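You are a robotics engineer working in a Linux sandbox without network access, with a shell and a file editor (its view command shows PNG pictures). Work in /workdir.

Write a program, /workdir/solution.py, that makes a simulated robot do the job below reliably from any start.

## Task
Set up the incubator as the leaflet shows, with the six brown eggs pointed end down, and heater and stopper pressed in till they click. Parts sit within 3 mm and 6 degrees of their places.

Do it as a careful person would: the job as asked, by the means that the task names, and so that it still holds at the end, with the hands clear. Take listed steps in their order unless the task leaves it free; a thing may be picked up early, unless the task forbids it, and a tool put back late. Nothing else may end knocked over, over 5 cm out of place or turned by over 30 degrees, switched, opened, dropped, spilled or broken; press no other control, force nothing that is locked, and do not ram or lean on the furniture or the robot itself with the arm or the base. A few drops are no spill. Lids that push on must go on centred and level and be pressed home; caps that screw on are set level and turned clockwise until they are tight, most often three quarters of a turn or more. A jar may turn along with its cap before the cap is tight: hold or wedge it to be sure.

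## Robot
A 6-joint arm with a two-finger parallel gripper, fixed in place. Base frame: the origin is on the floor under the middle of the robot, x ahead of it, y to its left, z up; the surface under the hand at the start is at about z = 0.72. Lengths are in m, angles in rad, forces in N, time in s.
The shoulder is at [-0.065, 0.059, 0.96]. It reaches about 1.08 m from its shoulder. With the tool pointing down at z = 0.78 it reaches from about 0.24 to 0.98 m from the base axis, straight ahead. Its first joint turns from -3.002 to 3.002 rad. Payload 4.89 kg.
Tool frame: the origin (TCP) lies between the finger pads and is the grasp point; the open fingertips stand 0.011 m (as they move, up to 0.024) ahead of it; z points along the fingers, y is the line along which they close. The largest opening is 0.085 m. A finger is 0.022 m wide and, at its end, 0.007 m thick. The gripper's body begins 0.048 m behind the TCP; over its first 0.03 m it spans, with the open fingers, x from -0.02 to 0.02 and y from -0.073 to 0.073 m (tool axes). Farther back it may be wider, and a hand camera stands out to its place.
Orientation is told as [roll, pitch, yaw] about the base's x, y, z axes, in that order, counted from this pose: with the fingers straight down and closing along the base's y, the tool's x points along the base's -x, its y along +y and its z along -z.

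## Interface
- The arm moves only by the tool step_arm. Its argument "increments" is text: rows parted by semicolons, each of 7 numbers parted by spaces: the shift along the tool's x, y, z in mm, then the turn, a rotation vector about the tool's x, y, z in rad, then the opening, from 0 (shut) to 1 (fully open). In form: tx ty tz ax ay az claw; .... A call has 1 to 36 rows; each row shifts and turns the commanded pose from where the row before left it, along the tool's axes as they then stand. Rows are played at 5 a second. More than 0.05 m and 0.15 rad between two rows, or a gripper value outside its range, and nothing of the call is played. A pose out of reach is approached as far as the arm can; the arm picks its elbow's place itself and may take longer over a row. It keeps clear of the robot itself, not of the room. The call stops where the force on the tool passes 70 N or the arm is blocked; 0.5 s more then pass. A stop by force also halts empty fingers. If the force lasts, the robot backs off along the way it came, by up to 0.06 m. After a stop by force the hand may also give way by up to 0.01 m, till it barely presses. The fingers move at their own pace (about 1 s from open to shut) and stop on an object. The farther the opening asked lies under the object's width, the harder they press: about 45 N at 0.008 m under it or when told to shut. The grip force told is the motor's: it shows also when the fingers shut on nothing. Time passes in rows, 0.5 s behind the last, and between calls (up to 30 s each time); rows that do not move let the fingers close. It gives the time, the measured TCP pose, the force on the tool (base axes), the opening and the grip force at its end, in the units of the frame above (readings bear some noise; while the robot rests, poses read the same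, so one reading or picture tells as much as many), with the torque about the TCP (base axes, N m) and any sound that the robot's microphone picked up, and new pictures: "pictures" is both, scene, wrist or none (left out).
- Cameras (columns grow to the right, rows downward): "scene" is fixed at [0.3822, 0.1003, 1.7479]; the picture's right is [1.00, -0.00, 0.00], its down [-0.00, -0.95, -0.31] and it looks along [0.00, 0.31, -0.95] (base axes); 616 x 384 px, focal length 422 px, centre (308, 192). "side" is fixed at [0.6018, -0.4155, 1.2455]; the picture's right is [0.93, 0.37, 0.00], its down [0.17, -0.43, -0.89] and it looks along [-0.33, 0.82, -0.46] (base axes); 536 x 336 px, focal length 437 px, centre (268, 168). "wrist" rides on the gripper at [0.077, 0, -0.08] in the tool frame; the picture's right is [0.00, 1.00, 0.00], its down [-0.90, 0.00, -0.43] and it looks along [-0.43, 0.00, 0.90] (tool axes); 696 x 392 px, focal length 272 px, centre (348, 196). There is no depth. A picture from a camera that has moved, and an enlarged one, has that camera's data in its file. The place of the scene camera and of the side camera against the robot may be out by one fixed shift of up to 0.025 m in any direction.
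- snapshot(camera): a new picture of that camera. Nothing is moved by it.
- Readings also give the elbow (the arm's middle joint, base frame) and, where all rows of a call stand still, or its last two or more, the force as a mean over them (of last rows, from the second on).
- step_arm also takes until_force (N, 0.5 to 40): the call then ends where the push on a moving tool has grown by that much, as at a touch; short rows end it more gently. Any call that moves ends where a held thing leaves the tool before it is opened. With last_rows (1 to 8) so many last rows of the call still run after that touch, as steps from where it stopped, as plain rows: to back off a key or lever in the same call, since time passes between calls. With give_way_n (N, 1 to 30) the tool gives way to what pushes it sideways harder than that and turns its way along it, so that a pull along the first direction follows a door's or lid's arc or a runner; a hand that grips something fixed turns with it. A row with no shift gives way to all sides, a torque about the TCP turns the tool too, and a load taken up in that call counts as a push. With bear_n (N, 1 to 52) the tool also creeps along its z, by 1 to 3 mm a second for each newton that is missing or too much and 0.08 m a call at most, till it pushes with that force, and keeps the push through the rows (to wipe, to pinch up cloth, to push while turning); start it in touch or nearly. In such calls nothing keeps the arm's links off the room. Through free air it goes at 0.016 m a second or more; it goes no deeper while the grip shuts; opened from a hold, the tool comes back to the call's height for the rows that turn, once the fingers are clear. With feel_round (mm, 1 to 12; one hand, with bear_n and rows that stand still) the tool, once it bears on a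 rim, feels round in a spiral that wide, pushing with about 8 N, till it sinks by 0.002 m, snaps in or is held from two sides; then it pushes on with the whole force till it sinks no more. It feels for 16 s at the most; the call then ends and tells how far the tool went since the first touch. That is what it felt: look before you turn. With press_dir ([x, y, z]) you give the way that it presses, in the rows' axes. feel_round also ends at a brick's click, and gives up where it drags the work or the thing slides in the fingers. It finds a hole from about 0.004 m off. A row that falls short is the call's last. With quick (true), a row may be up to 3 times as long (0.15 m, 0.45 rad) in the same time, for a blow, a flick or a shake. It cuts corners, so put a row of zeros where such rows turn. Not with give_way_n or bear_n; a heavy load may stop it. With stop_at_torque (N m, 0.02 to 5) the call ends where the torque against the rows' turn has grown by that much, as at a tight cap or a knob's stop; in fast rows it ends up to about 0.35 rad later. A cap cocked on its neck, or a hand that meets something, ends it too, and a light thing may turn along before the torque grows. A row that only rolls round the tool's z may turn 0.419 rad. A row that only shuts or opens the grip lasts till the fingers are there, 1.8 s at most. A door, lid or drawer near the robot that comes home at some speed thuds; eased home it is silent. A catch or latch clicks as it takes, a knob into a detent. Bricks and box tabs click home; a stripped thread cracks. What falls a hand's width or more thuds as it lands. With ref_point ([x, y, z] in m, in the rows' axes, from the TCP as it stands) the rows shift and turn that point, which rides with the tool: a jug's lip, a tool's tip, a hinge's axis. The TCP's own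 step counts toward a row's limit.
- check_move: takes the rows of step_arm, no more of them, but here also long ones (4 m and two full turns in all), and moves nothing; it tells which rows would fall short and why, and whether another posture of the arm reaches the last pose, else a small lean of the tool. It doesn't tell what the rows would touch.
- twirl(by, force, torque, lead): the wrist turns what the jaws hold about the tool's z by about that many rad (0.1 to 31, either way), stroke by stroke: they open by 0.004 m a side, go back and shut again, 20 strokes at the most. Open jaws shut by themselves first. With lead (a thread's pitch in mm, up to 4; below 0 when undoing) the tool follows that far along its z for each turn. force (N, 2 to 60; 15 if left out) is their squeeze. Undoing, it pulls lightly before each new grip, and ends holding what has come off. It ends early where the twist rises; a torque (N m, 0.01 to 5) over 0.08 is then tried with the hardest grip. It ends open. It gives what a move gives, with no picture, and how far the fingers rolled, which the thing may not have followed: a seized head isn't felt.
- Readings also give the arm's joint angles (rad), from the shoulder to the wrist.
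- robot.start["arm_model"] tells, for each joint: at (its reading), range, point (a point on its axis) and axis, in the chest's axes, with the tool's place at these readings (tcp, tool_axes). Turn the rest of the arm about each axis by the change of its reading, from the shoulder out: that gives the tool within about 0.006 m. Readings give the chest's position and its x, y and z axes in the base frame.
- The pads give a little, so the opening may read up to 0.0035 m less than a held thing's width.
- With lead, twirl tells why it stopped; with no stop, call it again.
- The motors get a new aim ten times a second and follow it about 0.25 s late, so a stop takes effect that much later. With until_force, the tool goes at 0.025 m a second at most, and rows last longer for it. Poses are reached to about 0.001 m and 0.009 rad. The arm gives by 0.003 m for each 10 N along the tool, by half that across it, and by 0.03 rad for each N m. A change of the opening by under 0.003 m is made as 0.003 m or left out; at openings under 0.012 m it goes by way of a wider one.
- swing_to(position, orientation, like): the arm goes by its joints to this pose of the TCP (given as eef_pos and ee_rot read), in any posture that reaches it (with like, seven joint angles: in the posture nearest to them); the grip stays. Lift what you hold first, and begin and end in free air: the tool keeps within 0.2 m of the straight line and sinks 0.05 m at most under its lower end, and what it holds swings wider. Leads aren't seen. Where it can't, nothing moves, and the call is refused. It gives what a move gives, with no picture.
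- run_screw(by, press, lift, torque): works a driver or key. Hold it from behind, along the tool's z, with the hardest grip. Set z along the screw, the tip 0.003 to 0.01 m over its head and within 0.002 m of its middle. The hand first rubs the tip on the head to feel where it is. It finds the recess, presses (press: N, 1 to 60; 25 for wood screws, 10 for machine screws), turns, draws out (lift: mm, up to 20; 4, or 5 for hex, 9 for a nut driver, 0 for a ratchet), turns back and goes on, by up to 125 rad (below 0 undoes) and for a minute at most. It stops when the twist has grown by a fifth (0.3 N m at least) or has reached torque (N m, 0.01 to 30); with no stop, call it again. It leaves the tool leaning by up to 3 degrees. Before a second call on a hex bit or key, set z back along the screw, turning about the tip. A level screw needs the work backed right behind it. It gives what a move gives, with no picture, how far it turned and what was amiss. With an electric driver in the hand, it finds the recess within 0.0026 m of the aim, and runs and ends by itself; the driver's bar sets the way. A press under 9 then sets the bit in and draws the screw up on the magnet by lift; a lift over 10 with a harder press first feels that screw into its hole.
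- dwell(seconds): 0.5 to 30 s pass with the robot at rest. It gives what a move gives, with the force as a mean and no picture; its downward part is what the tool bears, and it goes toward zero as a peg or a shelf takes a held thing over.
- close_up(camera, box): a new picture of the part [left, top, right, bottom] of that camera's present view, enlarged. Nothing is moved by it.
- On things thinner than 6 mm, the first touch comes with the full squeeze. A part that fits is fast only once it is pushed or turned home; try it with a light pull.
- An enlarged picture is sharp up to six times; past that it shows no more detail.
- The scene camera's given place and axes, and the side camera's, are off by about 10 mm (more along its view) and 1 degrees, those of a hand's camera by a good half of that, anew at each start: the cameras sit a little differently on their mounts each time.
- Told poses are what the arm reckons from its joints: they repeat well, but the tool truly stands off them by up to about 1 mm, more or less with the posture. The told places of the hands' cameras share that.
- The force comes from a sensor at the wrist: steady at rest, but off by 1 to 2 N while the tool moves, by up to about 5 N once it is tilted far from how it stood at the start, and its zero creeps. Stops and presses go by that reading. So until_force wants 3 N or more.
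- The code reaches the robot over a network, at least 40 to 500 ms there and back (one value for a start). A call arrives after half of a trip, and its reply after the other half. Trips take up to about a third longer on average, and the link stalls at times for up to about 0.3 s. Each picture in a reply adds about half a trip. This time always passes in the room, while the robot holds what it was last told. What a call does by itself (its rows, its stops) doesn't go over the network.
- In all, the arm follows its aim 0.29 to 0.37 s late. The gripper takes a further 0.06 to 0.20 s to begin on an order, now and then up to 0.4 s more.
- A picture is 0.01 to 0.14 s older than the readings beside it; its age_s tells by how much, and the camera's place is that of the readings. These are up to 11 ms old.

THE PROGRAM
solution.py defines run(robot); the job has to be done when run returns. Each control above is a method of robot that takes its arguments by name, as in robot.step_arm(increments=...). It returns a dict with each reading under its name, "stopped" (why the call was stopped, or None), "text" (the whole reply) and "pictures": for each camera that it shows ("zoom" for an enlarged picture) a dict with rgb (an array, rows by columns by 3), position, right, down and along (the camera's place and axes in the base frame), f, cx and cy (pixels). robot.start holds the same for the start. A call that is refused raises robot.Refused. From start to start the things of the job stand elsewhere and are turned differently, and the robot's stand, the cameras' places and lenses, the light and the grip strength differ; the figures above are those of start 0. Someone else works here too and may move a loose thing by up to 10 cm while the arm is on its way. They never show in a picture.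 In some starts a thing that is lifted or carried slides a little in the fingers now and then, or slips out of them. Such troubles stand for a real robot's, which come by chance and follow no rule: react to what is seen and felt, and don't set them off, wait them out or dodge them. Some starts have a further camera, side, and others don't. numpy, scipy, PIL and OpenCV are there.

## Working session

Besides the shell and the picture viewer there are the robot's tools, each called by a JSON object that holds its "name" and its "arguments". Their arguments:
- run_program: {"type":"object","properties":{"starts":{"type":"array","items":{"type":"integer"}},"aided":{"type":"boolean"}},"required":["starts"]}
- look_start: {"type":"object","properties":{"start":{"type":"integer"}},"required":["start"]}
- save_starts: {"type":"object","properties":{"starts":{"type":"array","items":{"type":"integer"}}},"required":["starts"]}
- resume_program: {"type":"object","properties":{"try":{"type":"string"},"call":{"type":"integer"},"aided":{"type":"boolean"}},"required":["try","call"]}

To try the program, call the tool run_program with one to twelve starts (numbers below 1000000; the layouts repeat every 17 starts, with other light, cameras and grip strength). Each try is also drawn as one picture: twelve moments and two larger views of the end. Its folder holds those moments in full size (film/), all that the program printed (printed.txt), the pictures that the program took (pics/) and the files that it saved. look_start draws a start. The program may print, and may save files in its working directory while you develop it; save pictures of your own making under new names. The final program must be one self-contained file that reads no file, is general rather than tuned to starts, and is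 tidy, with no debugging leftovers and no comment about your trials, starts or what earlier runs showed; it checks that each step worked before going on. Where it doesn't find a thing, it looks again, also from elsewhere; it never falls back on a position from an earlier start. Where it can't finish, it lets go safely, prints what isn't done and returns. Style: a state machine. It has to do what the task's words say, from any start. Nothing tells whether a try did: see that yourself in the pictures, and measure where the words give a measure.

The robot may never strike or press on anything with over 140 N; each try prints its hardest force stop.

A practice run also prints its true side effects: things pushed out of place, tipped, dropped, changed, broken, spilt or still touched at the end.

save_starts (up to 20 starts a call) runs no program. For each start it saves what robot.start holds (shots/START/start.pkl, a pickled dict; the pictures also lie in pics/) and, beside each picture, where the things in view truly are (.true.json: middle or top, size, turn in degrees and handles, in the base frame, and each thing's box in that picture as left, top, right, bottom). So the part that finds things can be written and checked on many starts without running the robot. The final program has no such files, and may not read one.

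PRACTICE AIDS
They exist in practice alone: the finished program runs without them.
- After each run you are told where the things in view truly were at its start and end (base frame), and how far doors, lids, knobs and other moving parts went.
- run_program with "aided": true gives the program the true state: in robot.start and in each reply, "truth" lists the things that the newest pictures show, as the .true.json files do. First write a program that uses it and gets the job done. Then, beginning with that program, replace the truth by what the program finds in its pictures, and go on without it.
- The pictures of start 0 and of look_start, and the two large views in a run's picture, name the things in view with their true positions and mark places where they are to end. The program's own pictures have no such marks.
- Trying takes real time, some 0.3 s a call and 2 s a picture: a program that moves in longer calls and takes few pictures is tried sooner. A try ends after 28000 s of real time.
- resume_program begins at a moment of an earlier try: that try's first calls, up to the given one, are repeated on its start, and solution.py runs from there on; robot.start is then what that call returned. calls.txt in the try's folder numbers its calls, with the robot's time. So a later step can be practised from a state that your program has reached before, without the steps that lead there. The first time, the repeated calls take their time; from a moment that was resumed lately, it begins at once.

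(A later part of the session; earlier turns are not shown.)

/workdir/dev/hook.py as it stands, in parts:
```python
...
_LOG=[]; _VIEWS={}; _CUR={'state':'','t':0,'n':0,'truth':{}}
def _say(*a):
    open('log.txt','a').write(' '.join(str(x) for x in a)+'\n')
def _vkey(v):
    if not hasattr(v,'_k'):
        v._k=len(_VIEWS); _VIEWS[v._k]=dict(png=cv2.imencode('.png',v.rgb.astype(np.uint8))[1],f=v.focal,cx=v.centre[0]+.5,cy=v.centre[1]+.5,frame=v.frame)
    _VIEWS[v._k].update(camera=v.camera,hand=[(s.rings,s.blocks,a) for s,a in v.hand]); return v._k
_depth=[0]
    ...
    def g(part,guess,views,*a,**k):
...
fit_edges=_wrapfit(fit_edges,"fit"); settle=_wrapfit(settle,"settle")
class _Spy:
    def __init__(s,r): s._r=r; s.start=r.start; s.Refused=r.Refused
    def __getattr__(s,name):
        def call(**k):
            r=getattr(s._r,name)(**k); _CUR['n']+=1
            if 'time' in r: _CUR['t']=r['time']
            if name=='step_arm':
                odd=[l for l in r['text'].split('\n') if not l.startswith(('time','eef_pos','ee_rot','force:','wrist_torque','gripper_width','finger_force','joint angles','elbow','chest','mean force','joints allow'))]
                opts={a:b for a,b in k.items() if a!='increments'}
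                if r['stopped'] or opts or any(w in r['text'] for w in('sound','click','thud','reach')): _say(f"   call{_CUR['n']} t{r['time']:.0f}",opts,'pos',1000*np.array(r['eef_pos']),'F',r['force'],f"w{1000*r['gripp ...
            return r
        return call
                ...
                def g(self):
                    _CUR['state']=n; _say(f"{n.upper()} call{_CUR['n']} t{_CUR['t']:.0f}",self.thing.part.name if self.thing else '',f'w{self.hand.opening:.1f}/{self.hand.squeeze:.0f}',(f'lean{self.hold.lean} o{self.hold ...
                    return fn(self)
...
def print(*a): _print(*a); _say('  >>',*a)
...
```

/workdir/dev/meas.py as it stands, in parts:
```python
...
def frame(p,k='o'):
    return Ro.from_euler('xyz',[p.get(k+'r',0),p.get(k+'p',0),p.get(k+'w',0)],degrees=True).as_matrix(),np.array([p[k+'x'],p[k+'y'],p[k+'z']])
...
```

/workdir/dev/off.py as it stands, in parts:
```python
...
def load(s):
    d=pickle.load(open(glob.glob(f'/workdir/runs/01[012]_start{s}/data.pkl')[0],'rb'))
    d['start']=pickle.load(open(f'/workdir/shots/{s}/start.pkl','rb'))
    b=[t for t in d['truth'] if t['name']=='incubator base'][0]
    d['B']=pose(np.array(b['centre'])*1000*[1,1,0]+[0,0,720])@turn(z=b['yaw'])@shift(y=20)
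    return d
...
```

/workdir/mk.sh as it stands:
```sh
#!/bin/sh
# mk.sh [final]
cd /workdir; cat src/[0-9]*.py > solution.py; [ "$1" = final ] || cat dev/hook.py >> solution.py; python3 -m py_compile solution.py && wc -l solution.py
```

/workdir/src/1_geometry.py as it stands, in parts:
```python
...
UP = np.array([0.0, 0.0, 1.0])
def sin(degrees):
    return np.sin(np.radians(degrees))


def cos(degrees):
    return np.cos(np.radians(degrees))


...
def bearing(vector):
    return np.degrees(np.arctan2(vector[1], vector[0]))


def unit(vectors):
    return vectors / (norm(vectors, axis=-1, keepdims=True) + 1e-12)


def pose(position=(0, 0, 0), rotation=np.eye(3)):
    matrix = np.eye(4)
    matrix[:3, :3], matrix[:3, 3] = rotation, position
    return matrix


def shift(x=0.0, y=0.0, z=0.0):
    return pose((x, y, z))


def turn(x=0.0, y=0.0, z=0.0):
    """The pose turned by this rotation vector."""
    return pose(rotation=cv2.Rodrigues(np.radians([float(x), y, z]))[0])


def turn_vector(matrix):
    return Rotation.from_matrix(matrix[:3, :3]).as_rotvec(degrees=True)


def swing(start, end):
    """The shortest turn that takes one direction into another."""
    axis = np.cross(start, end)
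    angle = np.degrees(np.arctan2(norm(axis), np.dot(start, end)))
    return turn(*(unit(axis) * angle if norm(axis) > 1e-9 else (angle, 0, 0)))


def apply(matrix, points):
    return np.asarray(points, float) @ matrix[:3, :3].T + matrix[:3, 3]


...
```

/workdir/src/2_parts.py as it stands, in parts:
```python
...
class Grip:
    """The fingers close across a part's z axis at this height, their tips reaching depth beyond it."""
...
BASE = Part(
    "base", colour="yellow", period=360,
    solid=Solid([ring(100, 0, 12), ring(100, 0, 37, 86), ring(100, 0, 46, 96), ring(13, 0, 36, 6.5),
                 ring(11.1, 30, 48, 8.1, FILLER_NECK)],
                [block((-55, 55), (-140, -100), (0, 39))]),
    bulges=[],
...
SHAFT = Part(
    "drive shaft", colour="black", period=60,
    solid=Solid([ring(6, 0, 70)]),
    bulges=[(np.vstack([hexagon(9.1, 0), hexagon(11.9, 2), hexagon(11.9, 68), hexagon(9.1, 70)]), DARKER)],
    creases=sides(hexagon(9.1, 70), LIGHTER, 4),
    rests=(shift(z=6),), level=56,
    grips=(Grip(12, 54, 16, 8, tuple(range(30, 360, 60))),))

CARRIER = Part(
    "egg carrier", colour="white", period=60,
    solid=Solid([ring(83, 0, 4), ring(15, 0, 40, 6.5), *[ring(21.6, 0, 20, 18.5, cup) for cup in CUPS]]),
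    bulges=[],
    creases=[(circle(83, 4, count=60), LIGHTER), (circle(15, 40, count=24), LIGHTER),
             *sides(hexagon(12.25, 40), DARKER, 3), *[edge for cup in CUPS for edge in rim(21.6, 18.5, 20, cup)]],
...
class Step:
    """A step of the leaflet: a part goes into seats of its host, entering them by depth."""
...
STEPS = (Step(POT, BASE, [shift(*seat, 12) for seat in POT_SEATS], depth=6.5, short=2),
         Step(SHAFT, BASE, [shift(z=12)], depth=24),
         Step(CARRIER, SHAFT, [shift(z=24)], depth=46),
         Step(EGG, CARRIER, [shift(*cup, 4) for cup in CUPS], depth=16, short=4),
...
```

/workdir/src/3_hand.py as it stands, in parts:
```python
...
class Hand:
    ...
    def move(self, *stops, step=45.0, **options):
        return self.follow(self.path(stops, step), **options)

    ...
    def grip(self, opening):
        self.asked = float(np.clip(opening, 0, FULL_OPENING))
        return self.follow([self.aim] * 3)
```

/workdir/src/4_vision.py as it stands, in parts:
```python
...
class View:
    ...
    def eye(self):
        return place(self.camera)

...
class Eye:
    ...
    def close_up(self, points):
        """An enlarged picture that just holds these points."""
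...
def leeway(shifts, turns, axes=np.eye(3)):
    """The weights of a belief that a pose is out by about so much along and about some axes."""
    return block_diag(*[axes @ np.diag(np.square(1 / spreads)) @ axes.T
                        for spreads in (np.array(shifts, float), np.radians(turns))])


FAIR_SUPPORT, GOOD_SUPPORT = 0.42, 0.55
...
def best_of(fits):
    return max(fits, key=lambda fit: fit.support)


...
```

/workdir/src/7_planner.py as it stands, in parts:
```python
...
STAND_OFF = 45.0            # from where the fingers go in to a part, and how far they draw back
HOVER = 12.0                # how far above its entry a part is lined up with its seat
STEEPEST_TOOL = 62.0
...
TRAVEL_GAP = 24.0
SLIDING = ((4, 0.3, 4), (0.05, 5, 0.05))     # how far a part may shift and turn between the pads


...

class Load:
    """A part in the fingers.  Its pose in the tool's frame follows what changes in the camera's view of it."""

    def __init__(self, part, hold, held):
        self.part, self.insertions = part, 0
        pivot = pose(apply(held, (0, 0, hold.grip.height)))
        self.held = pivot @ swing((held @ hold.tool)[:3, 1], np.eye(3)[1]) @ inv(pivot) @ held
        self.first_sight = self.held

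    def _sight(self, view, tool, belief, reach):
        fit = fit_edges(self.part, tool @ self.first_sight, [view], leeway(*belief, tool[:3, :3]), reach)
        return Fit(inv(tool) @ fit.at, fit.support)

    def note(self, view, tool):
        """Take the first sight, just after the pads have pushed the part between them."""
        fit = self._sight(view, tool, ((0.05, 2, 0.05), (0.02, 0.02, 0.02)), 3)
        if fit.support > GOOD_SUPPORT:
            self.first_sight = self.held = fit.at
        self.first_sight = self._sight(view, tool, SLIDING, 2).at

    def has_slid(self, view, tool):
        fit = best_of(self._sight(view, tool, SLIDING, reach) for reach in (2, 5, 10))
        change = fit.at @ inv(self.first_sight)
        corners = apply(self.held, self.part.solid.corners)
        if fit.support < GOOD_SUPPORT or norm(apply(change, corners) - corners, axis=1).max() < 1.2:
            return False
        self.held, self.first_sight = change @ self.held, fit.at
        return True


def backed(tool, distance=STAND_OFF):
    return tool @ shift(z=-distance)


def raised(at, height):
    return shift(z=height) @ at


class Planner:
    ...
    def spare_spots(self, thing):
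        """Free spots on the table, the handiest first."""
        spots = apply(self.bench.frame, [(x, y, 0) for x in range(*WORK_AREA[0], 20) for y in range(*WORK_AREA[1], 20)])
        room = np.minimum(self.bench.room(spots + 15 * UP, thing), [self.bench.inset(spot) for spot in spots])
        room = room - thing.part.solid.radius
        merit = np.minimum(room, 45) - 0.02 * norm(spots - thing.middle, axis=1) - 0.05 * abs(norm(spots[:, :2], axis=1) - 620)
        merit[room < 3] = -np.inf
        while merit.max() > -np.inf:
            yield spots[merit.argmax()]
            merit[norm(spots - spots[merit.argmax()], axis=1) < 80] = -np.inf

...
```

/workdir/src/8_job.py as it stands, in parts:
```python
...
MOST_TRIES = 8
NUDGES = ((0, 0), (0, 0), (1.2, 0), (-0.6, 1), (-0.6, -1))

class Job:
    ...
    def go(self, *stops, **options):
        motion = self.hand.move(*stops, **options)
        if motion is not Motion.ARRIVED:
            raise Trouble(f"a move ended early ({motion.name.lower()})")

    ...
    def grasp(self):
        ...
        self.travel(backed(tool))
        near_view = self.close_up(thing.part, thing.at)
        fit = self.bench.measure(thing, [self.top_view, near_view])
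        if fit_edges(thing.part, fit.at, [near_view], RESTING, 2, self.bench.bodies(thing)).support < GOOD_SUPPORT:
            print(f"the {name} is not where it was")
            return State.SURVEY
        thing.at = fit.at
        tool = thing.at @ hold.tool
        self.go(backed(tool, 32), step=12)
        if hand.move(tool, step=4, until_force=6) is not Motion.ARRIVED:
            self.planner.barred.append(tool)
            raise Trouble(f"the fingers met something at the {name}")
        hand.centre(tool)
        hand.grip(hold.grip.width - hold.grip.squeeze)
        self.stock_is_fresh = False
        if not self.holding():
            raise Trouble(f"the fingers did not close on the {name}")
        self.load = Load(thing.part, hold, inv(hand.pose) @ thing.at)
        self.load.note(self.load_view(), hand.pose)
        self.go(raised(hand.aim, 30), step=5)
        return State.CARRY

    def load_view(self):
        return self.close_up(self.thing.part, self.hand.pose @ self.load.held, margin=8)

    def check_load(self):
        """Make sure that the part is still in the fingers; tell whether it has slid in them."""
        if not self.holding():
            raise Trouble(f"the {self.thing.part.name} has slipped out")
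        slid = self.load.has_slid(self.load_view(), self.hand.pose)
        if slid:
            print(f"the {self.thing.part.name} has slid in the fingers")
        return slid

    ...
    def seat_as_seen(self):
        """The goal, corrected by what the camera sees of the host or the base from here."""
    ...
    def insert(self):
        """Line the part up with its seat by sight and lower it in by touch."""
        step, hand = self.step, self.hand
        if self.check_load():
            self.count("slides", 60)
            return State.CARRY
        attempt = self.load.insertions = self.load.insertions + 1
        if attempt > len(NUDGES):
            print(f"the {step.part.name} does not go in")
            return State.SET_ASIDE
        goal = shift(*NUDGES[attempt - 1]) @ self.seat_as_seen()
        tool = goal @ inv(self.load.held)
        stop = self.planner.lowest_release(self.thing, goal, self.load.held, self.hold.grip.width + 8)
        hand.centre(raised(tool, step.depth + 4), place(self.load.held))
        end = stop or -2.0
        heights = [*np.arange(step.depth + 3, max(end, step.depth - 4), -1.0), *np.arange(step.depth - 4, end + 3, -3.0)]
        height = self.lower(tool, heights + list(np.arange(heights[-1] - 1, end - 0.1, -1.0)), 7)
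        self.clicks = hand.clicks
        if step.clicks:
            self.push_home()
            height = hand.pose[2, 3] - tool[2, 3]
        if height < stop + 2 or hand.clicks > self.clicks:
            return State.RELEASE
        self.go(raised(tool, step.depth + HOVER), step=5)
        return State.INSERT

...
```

```bash
cd /workdir && python3 dev/replay.py 015_start15 168 177 111 119; cut -c1-200 runs/015_start15/log.txt | sed -n '101,200p' | grep -v "^   fit#.*turned \[-\?0.0" | head -60
```

```text
   call124 t187 {'until_force': 4} pos [795.6 511.1 752.8] F [-0.4, 0.6, 1.9] w56.1/18 stopped in row 19: the force on the tool changed by as much as was asked; the commanded pose now lies on the row'
CHOOSE call126 t191 water pot w63.9/0 
INSPECT call126 t191 water pot w63.9/0 
   fit#198 water pot sup 0.96 seen 0.94 at [796.05 511.28 730.86] moved [-0.81 -0.57  1.15] tilt 0.0 turned [ 0.   -0.    0.16]
GRASP call129 t193 water pot w85.3/0 lean0 o70 g55.7/6
   fit#199 water pot sup 0.96 seen 0.93 at [796.12 511.45 730.48] moved [ 0.07  0.16 -0.38] tilt 0.0 turned [ 0.   -0.   -0.03]
   fit#200 water pot sup 0.95 seen 0.92 at [796.19 511.63 730.17] moved [ 0.07  0.18 -0.31] tilt 0.0 turned [ 0.   -0.    0.03]
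   call134 t200 {'until_force': 6} pos [795.9 511.9 749.1] F [0.1, 0.9, 0.8] w70.0/0 
   fit#201 water pot sup 0.77 seen 0.75 at [795.85 511.92 730.46] moved [-0.27  0.48 -0.01] tilt 0.1 turned [-0.  0. -0.]
   fit#202 water pot sup 0.95 seen 0.75 at [796.78 512.48 729.08] moved [ 0.92  0.57 -1.38] tilt 0.7 turned [ 0.34 -0.57 -0.  ]
CARRY call138 t205 water pot w56.1/17 
INSERT call140 t209 water pot w56.1/17 
   fit#203 water pot sup 0.94 seen 0.74 at [463.78 533.38 759.88] moved [-0.26  0.36  0.6 ] tilt 0.6 turned [0.19 0.19 0.  ]
   fit#204 water pot sup 0.94 seen 0.74 at [463.77 533.38 759.89] moved [-0.26  0.36  0.6 ] tilt 0.6 turned [0.2 0.2 0. ]
   fit#205 water pot sup 0.94 seen 0.74 at [463.77 533.38 759.89] moved [-0.26  0.36  0.61] tilt 0.6 turned [0.2 0.2 0. ]
   fit#206 base sup 0.93 seen 0.55 at [415.04 553.8  743.91] moved [-0.01  0.38  0.38] tilt 0.1 turned [-0.  0. -0.]
   call144 t214 {'until_force': 7} pos [463.2 534.7 760.9] F [0.0, -0.5, 5.5] w56.1/17 
RELEASE call144 t214 water pot w56.1/17 
VERIFY call146 t218 water pot w63.9/0 
   fit#207 water pot sup 0.91 seen 0.79 at [463.28 534.5  742.59] moved [0.11 0.79 0.57] tilt 0.1 turned [ 0.   -0.    0.24]
  >> water pot sits [-0.5  0.6  0.6] off, tilt 0.0 yaw 0.2, support 0.91
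CHOOSE call149 t223 water pot w85.3/0 
INSPECT call149 t223 drive shaft w85.3/0 
   fit#208 drive shaft sup 0.97 seen 0.72 at [285.45 587.15 761.68] moved [0.59 0.65 1.14] tilt 2.0 turned [ 1.35 -1.45  5.83]
GRASP call152 t226 drive shaft w85.3/0 lean0 o26 g12/16
   fit#209 drive shaft sup 0.83 seen 0.76 at [284.75 586.4  761.33] moved [-0.7  -0.75 -0.35] tilt 0.0 turned [0.  0.  0.8]
   fit#210 drive shaft sup 0.90 seen 0.67 at [285.23 587.01 760.42] moved [ 0.48  0.61 -0.91] tilt 0.0 turned [ 0.    0.   -0.02]
   call157 t234 {'until_force': 6} pos [284.9 587.1 788.8] F [-0.4, 1.2, 0.1] w25.5/0 
   fit#211 drive shaft sup 0.45 seen 0.53 at [285.14 586.01 761.32] moved [ 0.4  -0.39 -0.01] tilt 0.0 turned [ 0. -0. -0.]
   fit#212 drive shaft sup 0.39 seen 0.52 at [285.68 587.22 759.13] moved [ 0.93  0.82 -2.2 ] tilt 0.9 turned [-0.63  0.6  -0.  ]
CARRY call162 t240 drive shaft w11.9/37 
INSERT call164 t243 drive shaft w11.9/37 
   fit#213 drive shaft sup 0.74 seen 0.52 at [431.21 568.69 799.33] moved [ 0.25  0.24 -0.19] tilt 0.6 turned [ 0.23 -0.23  0.  ]
   fit#214 drive shaft sup 0.74 seen 0.52 at [431.19 568.65 799.35] moved [ 0.23  0.2  -0.17] tilt 0.6 turned [ 0.19 -0.2   0.  ]
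   fit#215 drive shaft sup 0.74 seen 0.52 at [431.21 568.68 799.34] moved [ 0.24  0.23 -0.18] tilt 0.6 turned [ 0.23 -0.23  0.  ]
   fit#216 base sup 0.86 seen 0.56 at [415.41 553.54 743.38] moved [ 0.35  0.12 -0.14] tilt 0.1 turned [-0.    0.   -0.07]
   call168 t249 {'until_force': 7} pos [429.5 567.6 798.1] F [-0.9, 0.6, 0.6] w11.9/37 stopped in row 16: the force on the tool changed by as much as was asked; the commanded pose now lies on the row'
INSERT call169 t251 drive shaft w11.9/37 
   fit#217 drive shaft sup 0.76 seen 0.52 at [431.9  568.97 798.49] moved [ 0.33  0.32 -0.33] tilt 0.7 turned [ 0.12 -0.12  0.  ]
   fit#219 drive shaft sup 0.76 seen 0.52 at [431.87 568.93 798.51] moved [ 0.3   0.29 -0.31] tilt 0.8 turned [ 0.09 -0.09  0.  ]
   fit#220 base sup 0.84 seen 0.55 at [415.05 553.75 742.52] moved [-0.01  0.33 -1.01] tilt 0.1 turned [-0.    0.    0.03]
   call175 t259 {'until_force': 7} pos [429.5 567.6 798.2] F [-1.1, 1.9, 0.8] w11.9/37 stopped in row 16: the force on the tool changed by as much as was asked; the commanded pose now lies on the row'
INSERT call176 t261 drive shaft w11.9/37 
   fit#221 drive shaft sup 0.74 seen 0.52 at [430.46 568.36 798.95] moved [-0.03 -0.07  0.03] tilt 1.1 turned [-0.1  0.1  0. ]
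   fit#222 drive shaft sup 0.74 seen 0.52 at [430.44 568.34 798.97] moved [-0.05 -0.09  0.05] tilt 1.2 turned [-0.12  0.11  0.  ]
   fit#223 drive shaft sup 0.62 seen 0.55 at [429.   566.78 800.  ] moved [-1.5  -1.65  1.07] tilt 3.1 turned [-1.5   1.49 -0.  ]
   fit#224 base sup 0.85 seen 0.55 at [415.03 553.66 743.87] moved [-0.02  0.24  0.34] tilt 0.1 turned [0.   0.   0.02]
   call180 t267 {'until_force': 7} pos [430.1 567.6 798.3] F [-2.8, 0.3, 1.9] w11.9/36 stopped in row 16: the force on the tool changed by as much as was asked; the commanded pose now lies on the row'
INSERT call181 t269 drive shaft w11.9/36 
   fit#225 drive shaft sup 0.74 seen 0.52 at [431.91 568.58 800.61] moved [ 0.3   0.28 -0.21] tilt 0.8 turned [ 0.07 -0.07  0.  ]
   fit#227 drive shaft sup 0.77 seen 0.53 at [430.81 567.38 801.48] moved [-0.8  -0.93  0.65] tilt 2.1 turned [-0.88  0.88 -0.01]
  >> the drive shaft has slid in the fingers
CARRY call182 t269 drive shaft w11.9/36 
INSERT call184 t271 drive shaft w11.9/36 
   fit#228 drive shaft sup 0.72 seen 0.52 at [431.3  568.15 800.1 ] moved [ 0.42  0.37 -0.09] tilt 0.5 turned [ 0.62 -0.62  0.01]
   fit#229 drive shaft sup 0.70 seen 0.53 at [431.58 568.51 799.78] moved [ 0.71  0.73 -0.41] tilt 0.6 turned [ 0.76 -0.76  0.01]
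   fit#230 drive shaft sup 0.72 seen 0.53 at [431.3  568.17 800.05] moved [ 0.42  0.38 -0.14] tilt 0.5 turned [ 0.56 -0.56  0.01]
   fit#231 base sup 0.84 seen 0.56 at [415.14 553.91 743.65] moved [0.09 0.49 0.12] tilt 0.1 turned [0.   0.   0.15]
   call189 t276 {'until_force': 7} pos [428.8 568.3 816.5] F [0.1, -0.2, 0.9] w11.9/37 stopped in row 8: the force on the tool changed by as much as was asked; the commanded pose now lies on the row's
INSERT call190 t278 drive shaft w11.9/37 
```

View /workdir/m.png

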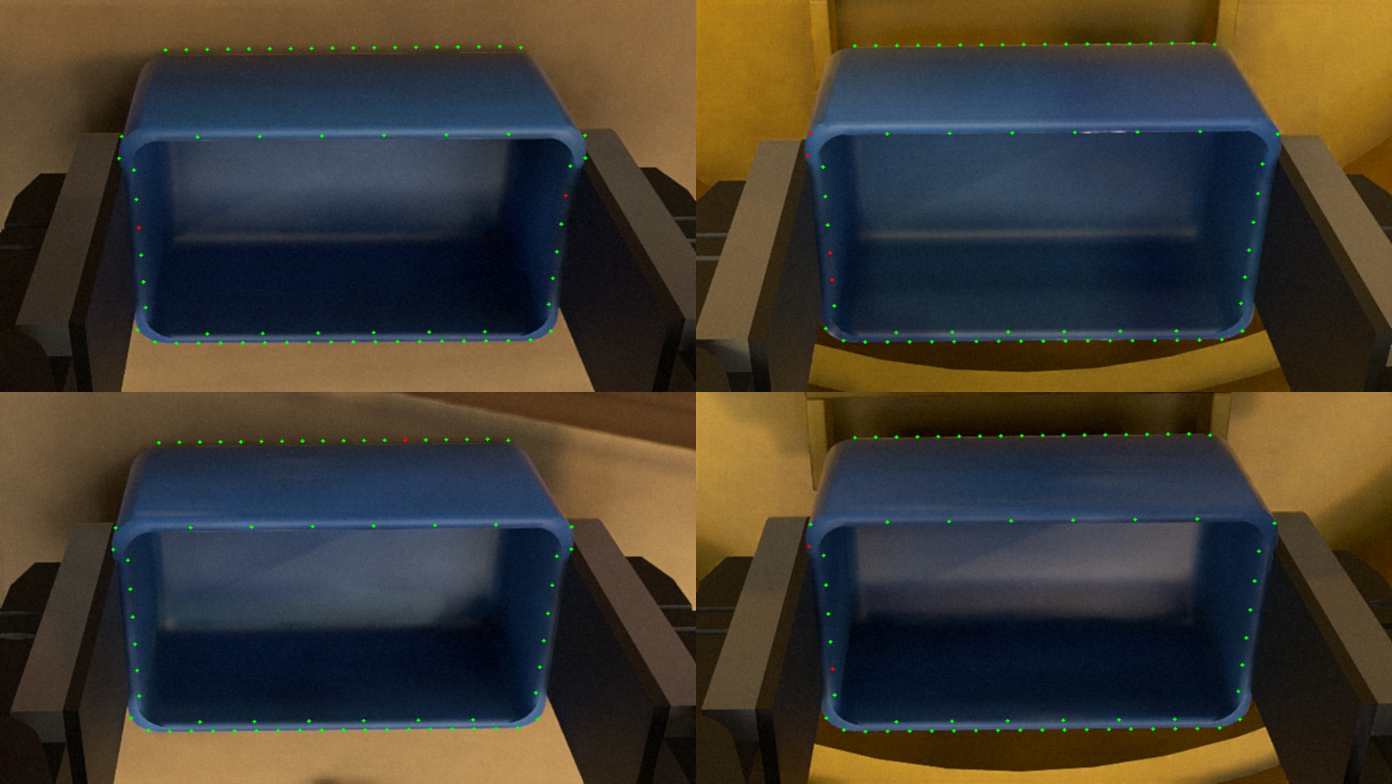

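```bash
cd /workdir && sed -n '36,49p;162,170p' runs/015_start15/calls.txt | cut -c1-150; cat > solution.py <<'E'
import numpy as np
def show(tag,r):
    t=[l for l in r['text'].split('\n') if not l.startswith(('time','eef_pos','ee_rot','force:','wrist_torque','gripper_width','finger_force','joint','elbow','chest'))]
    print(tag,r['time'],np.round(1000*np.array(r['eef_pos']),1),r['ee_rot'],r['force'],r['wrist_torque'],r['gripper_width'],'|'.join(t)[:500])
def run(robot):
    c=52.7/85
    Z=lambda n:';'.join([f'0 0 0 0 0 0 {c}']*n)
    show('start',robot.step_arm(increments=Z(2)))
    px=py=0
    for dx,dy in ((2.5,0),(-2.5,1),(0.5,-3)):
        robot.step_arm(increments=f'{dx-px} {dy-py} 0 0 0 0 {c}');p0=robot.step_arm(increments=Z(1))
        show('touch',robot.step_arm(increments=';'.join([f'0 0 1 0 0 0 {c}']*20),until_force=5))
        show('feel',robot.step_arm(increments=Z(5),bear_n=10,feel_round=4))
        r=robot.step_arm(increments=Z(3)); show('rest',r)
        d=1000*(np.array(p0['eef_pos'])-r['eef_pos'])
        r=robot.step_arm(increments=';'.join([f'0 0 {-d[2]/4} 0 0 0 {c}']*4)); show('up',r)
        d=1000*(np.array(p0['eef_pos'])-r['eef_pos']); y=r['ee_rot'][2]
        px=dx-(-np.cos(y)*d[0]-np.sin(y)*d[1]); py=dy-(-np.sin(y)*d[0]+np.cos(y)*d[1])
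        robot.close_up(camera='wrist',box=[230,130,470,270])
E
```

```text
36 61.3 s check_move
37 62.8 s step_arm
38 63.0 s close_up
39 63.5 s snapshot
40 64.7 s step_arm
41 65.7 s step_arm
42 68.1 s step_arm
43 69.5 s step_arm
44 69.8 s close_up
45 70.2 s snapshot
46 71.3 s step_arm
47 72.3 s step_arm
48 75.6 s step_arm
49 77.8 s step_arm
162 240.2 s step_arm
163 240.5 s check_move
164 242.9 s step_arm
165 243.2 s close_up
166 243.6 s snapshot
167 244.7 s step_arm
168 248.7 s step_arm
169 250.9 s step_arm
170 251.2 s close_up
```

{"name": "resume_program", "arguments": {"try": "015_start15", "call": 37}}

```text
start 15: the program ran to its end; ended at 143 s after 22 calls; force stops 0; side effects: hatch pot1 is still touched; picture: runs/016_start15/film.png
truly, at the start (base frame, m): incubator base middle [0.415, 0.554, 0.744], turned -45.0 degrees; blue water pot middle [0.217, 0.47, 0.73], turned -122.0 degrees; blue water pot middle [0.308, 0.434, 0.73], turned 37.0 degrees; stem thermometer middle [0.562, 0.649, 0.737], turned 48.0 degrees; brown egg middle [0.368, 0.337, 0.747], turned -22.0 degrees; brown egg middle [0.484, 0.408, 0.755], turned -45.0 degrees; clear dome middle [0.325, 0.783, 0.77], turned -45.0 degrees; brown egg middle [0.531, 0.361, 0.755], turned -45.0 degrees; brown egg middle [0.499, 0.201, 0.747], turned 166.0 degrees; white egg carrier middle [0.648, 0.45, 0.74], turned -40.0 degrees; brown egg middle [0.628, 0.266, 0.747], turned 6.0 degrees; black drive shaft middle [0.285, 0.586, 0.761], turned -45.0 degrees; brown egg middle [0.424, 0.281, 0.747], turned -84.0 degrees; yellow heater middle [0.185, 0.605, 0.742], turned -121.0 degrees; blue filler stopper middle [0.227, 0.653, 0.736], turned 20.0 degrees; wooden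 egg stand middle [0.508, 0.338, 0.732], turned -45.0 degrees
truly, at the end (base frame, m): incubator base middle [0.413, 0.549, 0.744], turned -45.0 degrees; blue water pot middle [0.399, 0.602, 0.758], turned -43.0 degrees; blue water pot middle [0.308, 0.434, 0.73], turned 37.0 degrees; stem thermometer middle [0.562, 0.649, 0.737], turned 48.0 degrees; brown egg middle [0.368, 0.337, 0.747], turned -22.0 degrees; brown egg middle [0.484, 0.408, 0.755], turned -45.0 degrees; clear dome middle [0.325, 0.783, 0.77], turned -45.0 degrees; brown egg middle [0.531, 0.361, 0.755], turned -45.0 degrees; brown egg middle [0.499, 0.201, 0.747], turned 166.0 degrees; white egg carrier middle [0.648, 0.45, 0.74], turned -40.0 degrees; brown egg middle [0.628, 0.266, 0.747], turned 6.0 degrees; black drive shaft middle [0.285, 0.586, 0.761], turned -45.0 degrees; brown egg middle [0.424, 0.281, 0.747], turned -84.0 degrees; yellow heater middle [0.185, 0.605, 0.742], turned -121.0 degrees; blue filler stopper middle [0.227, 0.653, 0.736], turned 20.0 degrees; incubator parts board middle [0.205, 0.627, 0.743], turned -45.0 degrees
start 64.0 [396.2 600.3 779.3] [0.0, 0.017, 2.354] [-0.2, 1.0, -0.4] [-0.14, -0.04, 0.01] 0.0561 mean force: [-0.1, 1.06, -0.02]
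touch 69.8 [397.8 598.7 768.1] [0.002, 0.017, 2.354] [-0.6, 0.4, 1.2] [-0.06, -0.07, 0.02] 0.0561 stopped in row 15: the force on the tool changed by as much as was asked; the commanded pose now lies on the row's line, as far along as the tool got
feel 87.2 [394.1 602.7 759.9] [0.0, 0.009, 2.363] [-1.6, -0.7, 8.8] [-0.22, 0.23, 0.01] 0.0561 mean force: [-0.07, 1.09, 7.89]|the tool went since the first touch: [-0.004, 0.0037, -0.0081]
rest 88.6 [394.1 602.6 759.6] [0.0, 0.009, 2.363] [0.0, 1.2, 5.0] [-0.12, 0.11, -0.05] 0.0561 mean force: [-1.06, -0.32, 7.35]
up 90.3 [393.8 602.1 777.2] [0.0, 0.012, 2.363] [0.6, 0.9, 0.4] [-0.13, 0.08, -0.01] 0.0561 
touch 96.3 [393.4 601.1 766.3] [-0.001, 0.012, 2.363] [1.1, 1.6, 0.3] [-0.19, 0.09, 0.0] 0.0561 stopped in row 14: the force on the tool changed by as much as was asked; the commanded pose now lies on the row's line, as far along as the tool got
feel 114.0 [392.2 598.1 759.2] [0.002, 0.026, 2.379] [-0.5, -8.4, 11.7] [0.02, -0.11, -0.1] 0.0561 mean force: [-0.49, 1.19, 7.89]|the tool went since the first touch: [-0.001, -0.0034, -0.0015]
rest 115.3 [392.2 598.1 759.2] [0.002, 0.026, 2.379] [-0.4, -8.1, 12.0] [0.0, -0.13, -0.09] 0.0561 mean force: [-0.33, -8.05, 11.79]
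up 117.0 [391.9 600.5 773.3] [0.007, 0.019, 2.379] [-0.1, 1.2, 0.0] [-0.19, -0.01, -0.02] 0.0561 
touch 122.1 [397.6 602.7 766.3] [0.007, 0.019, 2.377] [0.4, 0.8, 1.1] [-0.15, 0.04, -0.01] 0.0561 stopped in row 10: the force on the tool changed by as much as was asked; the commanded pose now lies on the row's line, as far along as the tool got
feel 139.5 [398.7 604.  760.5] [-0.017, 0.005, 2.393] [0.5, 2.4, 4.9] [-0.12, -0.03, 0.02] 0.0561 mean force: [0.32, -0.22, 8.08]|the tool went since the first touch: [0.001, 0.0014, -0.0055]
rest 140.9 [398.7 603.9 760.5] [-0.017, 0.005, 2.393] [1.0, 1.6, 5.0] [-0.07, 0.02, -0.02] 0.0561 mean force: [0.52, 1.97, 5.21]
up 142.6 [397.9 602.9 770.3] [-0.012, 0.012, 2.393] [0.0, 0.7, -0.1] [-0.13, 0.0, -0.03] 0.0561
```

```bash
cd /workdir && python3 dev/replay.py 015_start15 209 212 213 227
```

```text
(no output)
```

View /workdir/m.png

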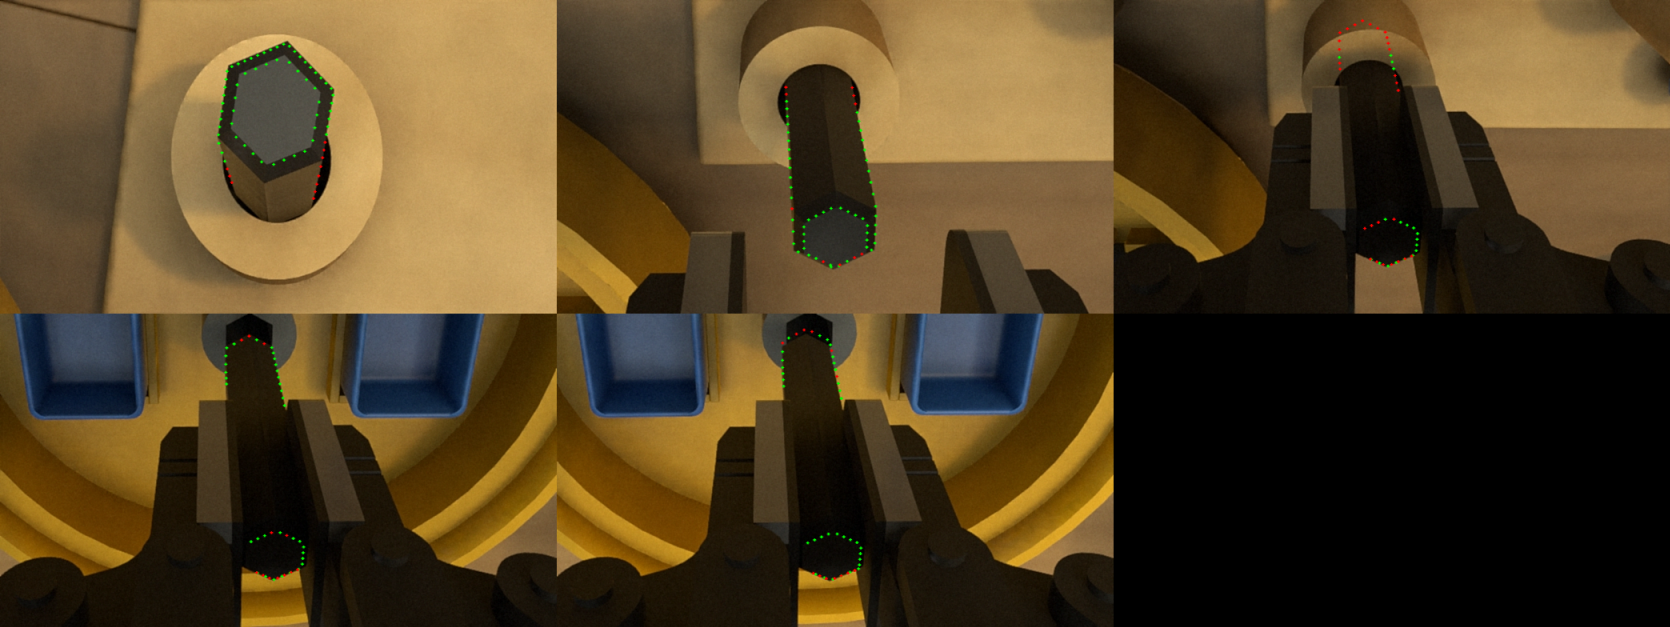

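```bash
cd /workdir && python3 - <<'E'
s=open('src/2_parts.py').read()
s=s.replace("Step(SHAFT, BASE, [shift(z=12)], depth=24)","Step(SHAFT, BASE, [shift(z=16)], depth=20)")
s=s.replace("Step(CARRIER, SHAFT, [shift(z=24)], depth=46)","Step(CARRIER, SHAFT, [shift(z=20)], depth=50)")
s=s.replace("Grip(12, 54, 16, 8,","Grip(11.9, 54, 16, 8,")
open('src/2_parts.py','w').write(s)

s=open('src/7_planner.py').read()
old=s[s.index("class Load:"):s.index("def backed(tool")]
s=s.replace(old,'''class Load:
    """A part in the fingers, with its pose in the tool's frame."""

    def __init__(self, part, hold, held):
        self.part, self.insertions = part, 0
        pivot = pose(apply(held, (0, 0, hold.grip.height)))
        self.held = pivot @ swing((held @ hold.tool)[:3, 1], np.eye(3)[1]) @ inv(pivot) @ held

    def follow(self, view, tool):
        """Follow the part in a view of it; tell how far it has slid.

        One view tells little of depth, so the part is taken to have sunk straight down
        between the pads unless it has clearly done more than that.
        """
        at, corners = tool @ self.held, self.part.solid.corners
        across = unit(np.cross(tool[:3, 1], UP))
        axes = np.c_[across, tool[:3, 1], np.cross(across, tool[:3, 1])]
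        sunk, free = (best_of(fit_edges(self.part, at, [view], leeway(*spreads, axes), reach) for reach in (2, 5, 10))
                      for spreads in (((0.01, 1, 5), (0.02, 0.02, 0.02)), ((3, 1, 5), (0.02, 6, 0.02))))
        apart = np.abs((apply(free.at, corners) - apply(sunk.at, corners)) @ across).max()
        fit = free if apart > 2 and free.support > sunk.support + 0.08 else sunk
        if fit.support < FAIR_SUPPORT:
            return 0.0
        self.held = inv(tool) @ fit.at
        return norm(apply(fit.at, corners) - apply(at, corners), axis=1).max()


''')
s=s.replace("SLIDING = ((4, 0.3, 4), (0.05, 5, 0.05))     # how far a part may shift and turn between the pads\n","")
s=s.replace("HOVER = 12.0                # how far above its entry a part is lined up with its seat","HOVER = 35.0                # how far above its entry a part is looked at in the fingers")
s=s.replace("merit = np.minimum(room, 45) - 0.02 * norm(spots - thing.middle, axis=1) - 0.05 * abs(norm(spots[:, :2], axis=1) - 620)\n        merit[room < 3] = -np.inf",
"merit = np.minimum(room, 35) - 0.01 * norm(spots - thing.middle, axis=1) - ((norm(spots[:, :2], axis=1) - 620) / 55) ** 2\n        merit[room < 3] = -np.inf")
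open('src/7_planner.py','w').write(s)

s=open('src/8_job.py').read()
s=s.replace('''        self.go(backed(tool, 32), step=12)
        if hand.move(tool, step=4, until_force=6)''','''        if hand.move(tool, step=3.5, until_force=5)''')
s=s.replace("        self.load.note(self.load_view(), hand.pose)\n","")
s=s.replace('''    def load_view(self):
        return self.close_up(self.thing.part, self.hand.pose @ self.load.held, margin=8)

''','')
s=s.replace('''        slid = self.load.has_slid(self.load_view(), self.hand.pose)
        if slid:
            print(f"the {self.thing.part.name} has slid in the fingers")
        return slid''','''        view = self.close_up(self.thing.part, self.hand.pose @ self.load.held, margin=8)
        slide = self.load.follow(view, self.hand.pose)
        if slide > 2:
            print(f"the {self.thing.part.name} has slid {slide:.0f} mm in the fingers")
        return slide > 4''')
s=s.replace('''        goal = shift(*NUDGES[attempt - 1]) @ self.seat_as_seen()
        tool = goal @ inv(self.load.held)
''','''        self.go(raised(self.goal @ inv(self.load.held), step.depth + 8), step=10)
        goal = self.seat_as_seen()
        goal = pose(apply(turn(z=bearing(hand.pose[:3, 1])), (*NUDGES[attempt - 1], 0))) @ goal
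        tool = goal @ inv(self.load.held)
''')
s=s.replace("NUDGES = ((0, 0), (0, 0), (1.2, 0), (-0.6, 1), (-0.6, -1))","NUDGES = ((0, 0), (0, 1.2), (0, -1.2), (1, 0), (-1, 0), (0, 2.4), (0, -2.4))     # along and across the grip")
s=s.replace("self.go(raised(tool, step.depth + HOVER), step=5)","self.go(raised(tool, step.depth + 8), raised(tool, step.depth + HOVER), step=6)")
open('src/8_job.py','w').write(s)

s=open('dev/hook.py').read()
s=s.replace("class _Spy:",'''_follow=Load.follow
def _f(self,view,tool):
    h0=self.held; _depth[0]+=1; seen=[]; g=globals(); bo=g['best_of']
    def spy(x):
        r=bo(x); seen.append(r); return r
    g['best_of']=spy
    try: r=_follow(self,view,tool)
    finally: g['best_of']=bo; _depth[0]-=1
    _LOG.append(dict(state='load',part=self.part.name,guess=tool@h0,views=[_vkey(view)],leeway=None,reach=0,others=[],at=tool@self.held,support=0,n=_CUR['n'],tool=tool))
    m=self.part.solid.middle
    _say(f'   load#{len(_LOG)-1}',*[f'[{f.support:.2f} {apply(inv(tool)@f.at,m)-apply(h0,m)} {turn_vector(inv(tool)@f.at@inv(h0))[1]:.1f}]' for f in seen],f'slide {r:.1f}')
    return r
Load.follow=_f
class _Spy:''')
s=s.replace("'|'.join(odd)[:400]","'|'.join(odd).replace('the force on the tool changed by as much as was asked; the commanded pose now lies on the row\\'s line, as far along as the tool got','F')[:400]")
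open('dev/hook.py','w').write(s)
E
./mk.sh
```

```text
1721 solution.py
```

{"name": "run_program", "arguments": {"starts": [15]}}

```text
start 15: the program ran to its end; ended at 613 s after 389 calls; force stops 0; side effects: none; picture: runs/017_start15/film.png
truly, at the start (base frame, m): incubator base middle [0.415, 0.554, 0.744], turned -45.0 degrees; blue water pot middle [0.217, 0.47, 0.73], turned -122.0 degrees; blue water pot middle [0.308, 0.434, 0.73], turned 37.0 degrees; stem thermometer middle [0.562, 0.649, 0.737], turned 48.0 degrees; brown egg middle [0.368, 0.337, 0.747], turned -22.0 degrees; brown egg middle [0.484, 0.408, 0.755], turned -45.0 degrees; clear dome middle [0.325, 0.783, 0.77], turned -45.0 degrees; brown egg middle [0.531, 0.361, 0.755], turned -45.0 degrees; brown egg middle [0.499, 0.201, 0.747], turned 166.0 degrees; white egg carrier middle [0.648, 0.45, 0.74], turned -40.0 degrees; brown egg middle [0.628, 0.266, 0.747], turned 6.0 degrees; black drive shaft middle [0.285, 0.586, 0.761], turned -45.0 degrees; brown egg middle [0.424, 0.281, 0.747], turned -84.0 degrees; yellow heater middle [0.185, 0.605, 0.742], turned -121.0 degrees; blue filler stopper middle [0.227, 0.653, 0.736], turned 20.0 degrees; wooden egg stand middle [0.508, 0.338, 0.732], turned -45.0 degrees
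truly, at the end (base frame, m): incubator base middle [0.415, 0.554, 0.744], turned -45.0 degrees; blue water pot middle [0.396, 0.602, 0.742], turned -45.0 degrees; blue water pot middle [0.463, 0.534, 0.742], turned -45.0 degrees; stem thermometer middle [0.429, 0.569, 0.858], turned 138.0 degrees; brown egg middle [0.386, 0.609, 0.788], turned -6.0 degrees; brown egg middle [0.487, 0.585, 0.788], turned -8.0 degrees; clear dome middle [0.429, 0.568, 0.807], turned -60.0 degrees; brown egg middle [0.415, 0.509, 0.788], turned -26.0 degrees; brown egg middle [0.444, 0.626, 0.788], turned 144.0 degrees; white egg carrier middle [0.429, 0.568, 0.776], turned -44.0 degrees; brown egg middle [0.372, 0.551, 0.788], turned 110.0 degrees; black drive shaft middle [0.429, 0.568, 0.771], turned -44.0 degrees; brown egg middle [0.473, 0.526, 0.788], turned -50.0 degrees; yellow heater middle [0.429, 0.569, 0.864], turned -143.0 degrees; blue filler stopper middle [0.364, 0.461, 0.77], turned -12.0 degrees; incubator leaflet middle [0.633, 0.784, 0.853], turned -42.0 degrees
water pot sits [-0.3 -0.3  0.8] off, tilt 0.0 yaw -0.1, support 0.91
grasp: the fingers met something at the water pot
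water pot sits [-0.7 -0.1  0.5] off, tilt 0.0 yaw -0.1, support 0.88
drive shaft sits [-0.4 -0.  -0.1] off, tilt 0.0 yaw 0.4, support 0.92
egg carrier sits [ 0.5 -0.1  1.1] off, tilt 0.0 yaw -0.2, support 0.94
egg sits [ 2.3  1.5 -3.5] off, tilt 0.0 yaw -7.7, support 0.96
the egg sits badly
egg sits [ 1.6 -0.5 -1.4] off, tilt 0.0 yaw -0.7, support 0.99
egg sits [ 0.1  0.2 -0.1] off, tilt 0.0 yaw 5.5, support 1.00
egg sits [ 0.5  1.3 -0.2] off, tilt 0.0 yaw -3.4, support 0.99
egg sits [-0.1 -0.7 -0.3] off, tilt 0.0 yaw 3.8, support 1.00
egg sits [-0.8  0.1  0. ] off, tilt 0.0 yaw 0.3, support 1.00
egg sits [-0.7  1.1 -0.2] off, tilt 0.0 yaw 0.3, support 0.97
dome sits [-0.3 -0.   0.3] off, tilt 0.0 yaw -0.1, support 0.89
heater sits [-0.5 -0.7  1.5] off, tilt 0.0 yaw 2.1, support 0.88
thermometer sits [-0.5 -0.3 -0. ] off, tilt 0.0 yaw -8.4, support 0.97
stopper sits [-0.7 -0.2  0.3] off, tilt 0.0 yaw -0.9, support 0.99
```

```bash
cd /workdir && ls runs/017_start15/film | tail -4; grep -n "load#\|call.*{\|>>" runs/017_start15/log.txt | grep -v "until_force': 5} .*/0 $" | cut -c1-230 | sed -n '1,70p'
```

```text
08_322s.png
09_398s.png
10_546s.png
11_613s.png
13:   load#110 [0.91 [-0.01  0.03  0.63] 0.0] [0.97 [-1.07  0.2   1.39] -2.0] slide 0.6
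15:   call37 t66 {'until_force': 7} pos [395.6 601.7 761.1] F [0.5, 0.9, 2.2] w56.1/18 
19:  >> water pot sits [-0.3 -0.3  0.8] off, tilt 0.0 yaw -0.1, support 0.91
26:   call49 t83 {'until_force': 5} pos [308.4 434.  757.3] F [-0.2, 0.4, 2.2] w70.0/0 stopped in row 13: F
27:  >> grasp: the fingers met something at the water pot
39:   load#154 [0.94 [0.01 0.38 1.01] -0.0] [0.96 [-1.18  0.6   1.78] -0.8] slide 1.1
41:   call78 t134 {'until_force': 7} pos [462.7 534.1 761. ] F [0.0, 0.5, 2.0] w56.1/18 
45:  >> water pot sits [-0.7 -0.1  0.5] off, tilt 0.0 yaw -0.1, support 0.88
55:   load#160 [0.78 [ 0.    0.38 -0.28] -0.0] [0.78 [-0.77  0.49  0.48] 0.2] slide 0.5
57:   call100 t167 {'until_force': 7} pos [429.5 568.3 797.4] F [0.0, 0.4, 5.3] w11.9/34 
61:  >> drive shaft sits [-0.4 -0.  -0.1] off, tilt 0.0 yaw 0.4, support 0.92
71:   load#166 [0.89 [0.   0.34 0.03] 0.0] [0.90 [0.13 0.33 0.07] 0.2] slide 0.4
74:   call123 t204 {'until_force': 7} pos [429.3 567.3 794.2] F [0.9, 1.0, 1.3] w29.9/48 stopped in row 28: F
78:  >> egg carrier sits [ 0.5 -0.1  1.1] off, tilt 0.0 yaw -0.2, support 0.94
88:   load#173 [0.98 [0.   0.63 0.25] -0.0] [0.96 [-0.63  0.7   0.73] 1.3] slide 0.7
90:   call146 t238 {'until_force': 7} pos [487.6 583.9 799.3] F [-0.1, 1.6, 0.6] w40.8/6 
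94:  >> egg sits [ 2.3  1.5 -3.5] off, tilt 0.0 yaw -7.7, support 0.96
95:  >> the egg sits badly
105:   load#179 [0.98 [0.   0.32 0.75] -0.0] [0.98 [-1.16  0.36  1.71] 2.5] slide 0.8
108:   call169 t271 {'until_force': 7} pos [415.1 509.6 800.3] F [-0.6, 0.6, 0.8] w40.8/10 
112:  >> egg sits [ 1.6 -0.5 -1.4] off, tilt 0.0 yaw -0.7, support 0.99
122:   load#186 [1.00 [0.   0.4  0.56] 0.0] [1.00 [-0.49  0.44  0.93] 1.1] slide 0.7
125:   call191 t304 {'until_force': 7} pos [387.  609.4 800.2] F [0.0, 1.5, 1.8] w40.5/5 
129:  >> egg sits [ 0.1  0.2 -0.1] off, tilt 0.0 yaw 5.5, support 1.00
139:   load#193 [0.98 [0.   0.13 0.46] 0.0] [0.98 [-0.68  0.17  1.01] 1.7] slide 0.5
141:   call215 t339 {'until_force': 7} pos [473.2 526.4 799.8] F [0.3, 0.6, 0.7] w41.1/6 
145:  >> egg sits [ 0.5  1.3 -0.2] off, tilt 0.0 yaw -3.4, support 0.99
155:   load#199 [0.96 [-0.    0.01  0.3 ] 0.0] [0.98 [-0.58  0.08  0.83] 2.5] slide 0.3
157:   call240 t378 {'until_force': 7} pos [371.6 551.5 799.9] F [-0.2, 0.4, 1.4] w40.8/6 
161:  >> egg sits [-0.1 -0.7 -0.3] off, tilt 0.0 yaw 3.8, support 1.00
171:   load#205 [0.98 [-0.    0.4   0.42] 0.0] [0.98 [-0.62  0.48  0.86] 1.4] slide 0.6
173:   call265 t416 {'until_force': 7} pos [443.7 626.2 800.2] F [-0.6, 1.1, 2.2] w40.8/6 
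177:  >> egg sits [-0.8  0.1  0. ] off, tilt 0.0 yaw 0.3, support 1.00
187:   load#211 [0.96 [0.   0.51 0.91] -0.0] [0.98 [-1.38  0.67  1.88] 2.7] slide 1.0
189:   call287 t450 {'until_force': 7} pos [486.7 584.4 801.6] F [0.5, 1.1, 2.6] w41.1/12 
193:  >> egg sits [-0.7  1.1 -0.2] off, tilt 0.0 yaw 0.3, support 0.97
203:   load#217 [0.91 [-0.   -0.14 -0.44] 0.0] [0.95 [-0.05 -0.14 -0.43] 0.1] slide 0.5
206:   call309 t482 {'until_force': 7} pos [428.7 567.9 864.5] F [-0.4, 0.9, -1.4] w50.0/38 stopped in row 13: F
210:  >> dome sits [-0.3 -0.   0.3] off, tilt 0.0 yaw -0.1, support 0.89
220:   load#224 [0.84 [0.   0.06 0.13] 0.0] [0.84 [-0.12  0.05  0.12] 0.1] slide 0.1
222:   call331 t515 {'until_force': 7} pos [429.2 568.6 880. ] F [0.0, 0.9, 1.6] w55.8/48 stopped in row 14: F
223:   call332 t518 {'bear_n': 50, 'press_dir': [np.float64(0.0019999986666670547), np.float64(0.006999928833592392), np.float64(0.999973500149708)]} pos [430.8 570.  858.8] F [-3.0, -0.8, 47.8] w55.1/44 heard: snap
227:  >> heater sits [-0.5 -0.7  1.5] off, tilt 0.0 yaw 2.1, support 0.88
237:   load#230 [0.94 [ 0.18 -0.04  0.15] -0.0] [0.97 [-0.94  0.09  1.43] -0.9] slide 0.2
239:   call357 t563 {'until_force': 7} pos [420.3 559.1 903.9] F [1.7, 1.9, 2.9] w34.0/48 
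243:  >> thermometer sits [-0.5 -0.3 -0. ] off, tilt 0.0 yaw -8.4, support 0.97
253:   load#236 [1.00 [ 0.01  0.59 -0.42] 0.0] [0.97 [-0.32  0.62 -0.2 ] 0.2] slide 0.7
256:   call381 t598 {'until_force': 7} pos [364.2 460.  794.4] F [-1.0, 1.0, 1.8] w21.8/48 stopped in row 14: F
257:   call382 t602 {'bear_n': 50, 'press_dir': [np.float64(-0.013999542671148389), np.float64(0.00199980266999891), np.float64(0.9999000017973197)]} pos [363.7 459.7 790. ] F [-11.0, -8.1, 51.9] w21.8/48 
261:  >> stopper sits [-0.7 -0.2  0.3] off, tilt 0.0 yaw -0.9, support 0.99
```

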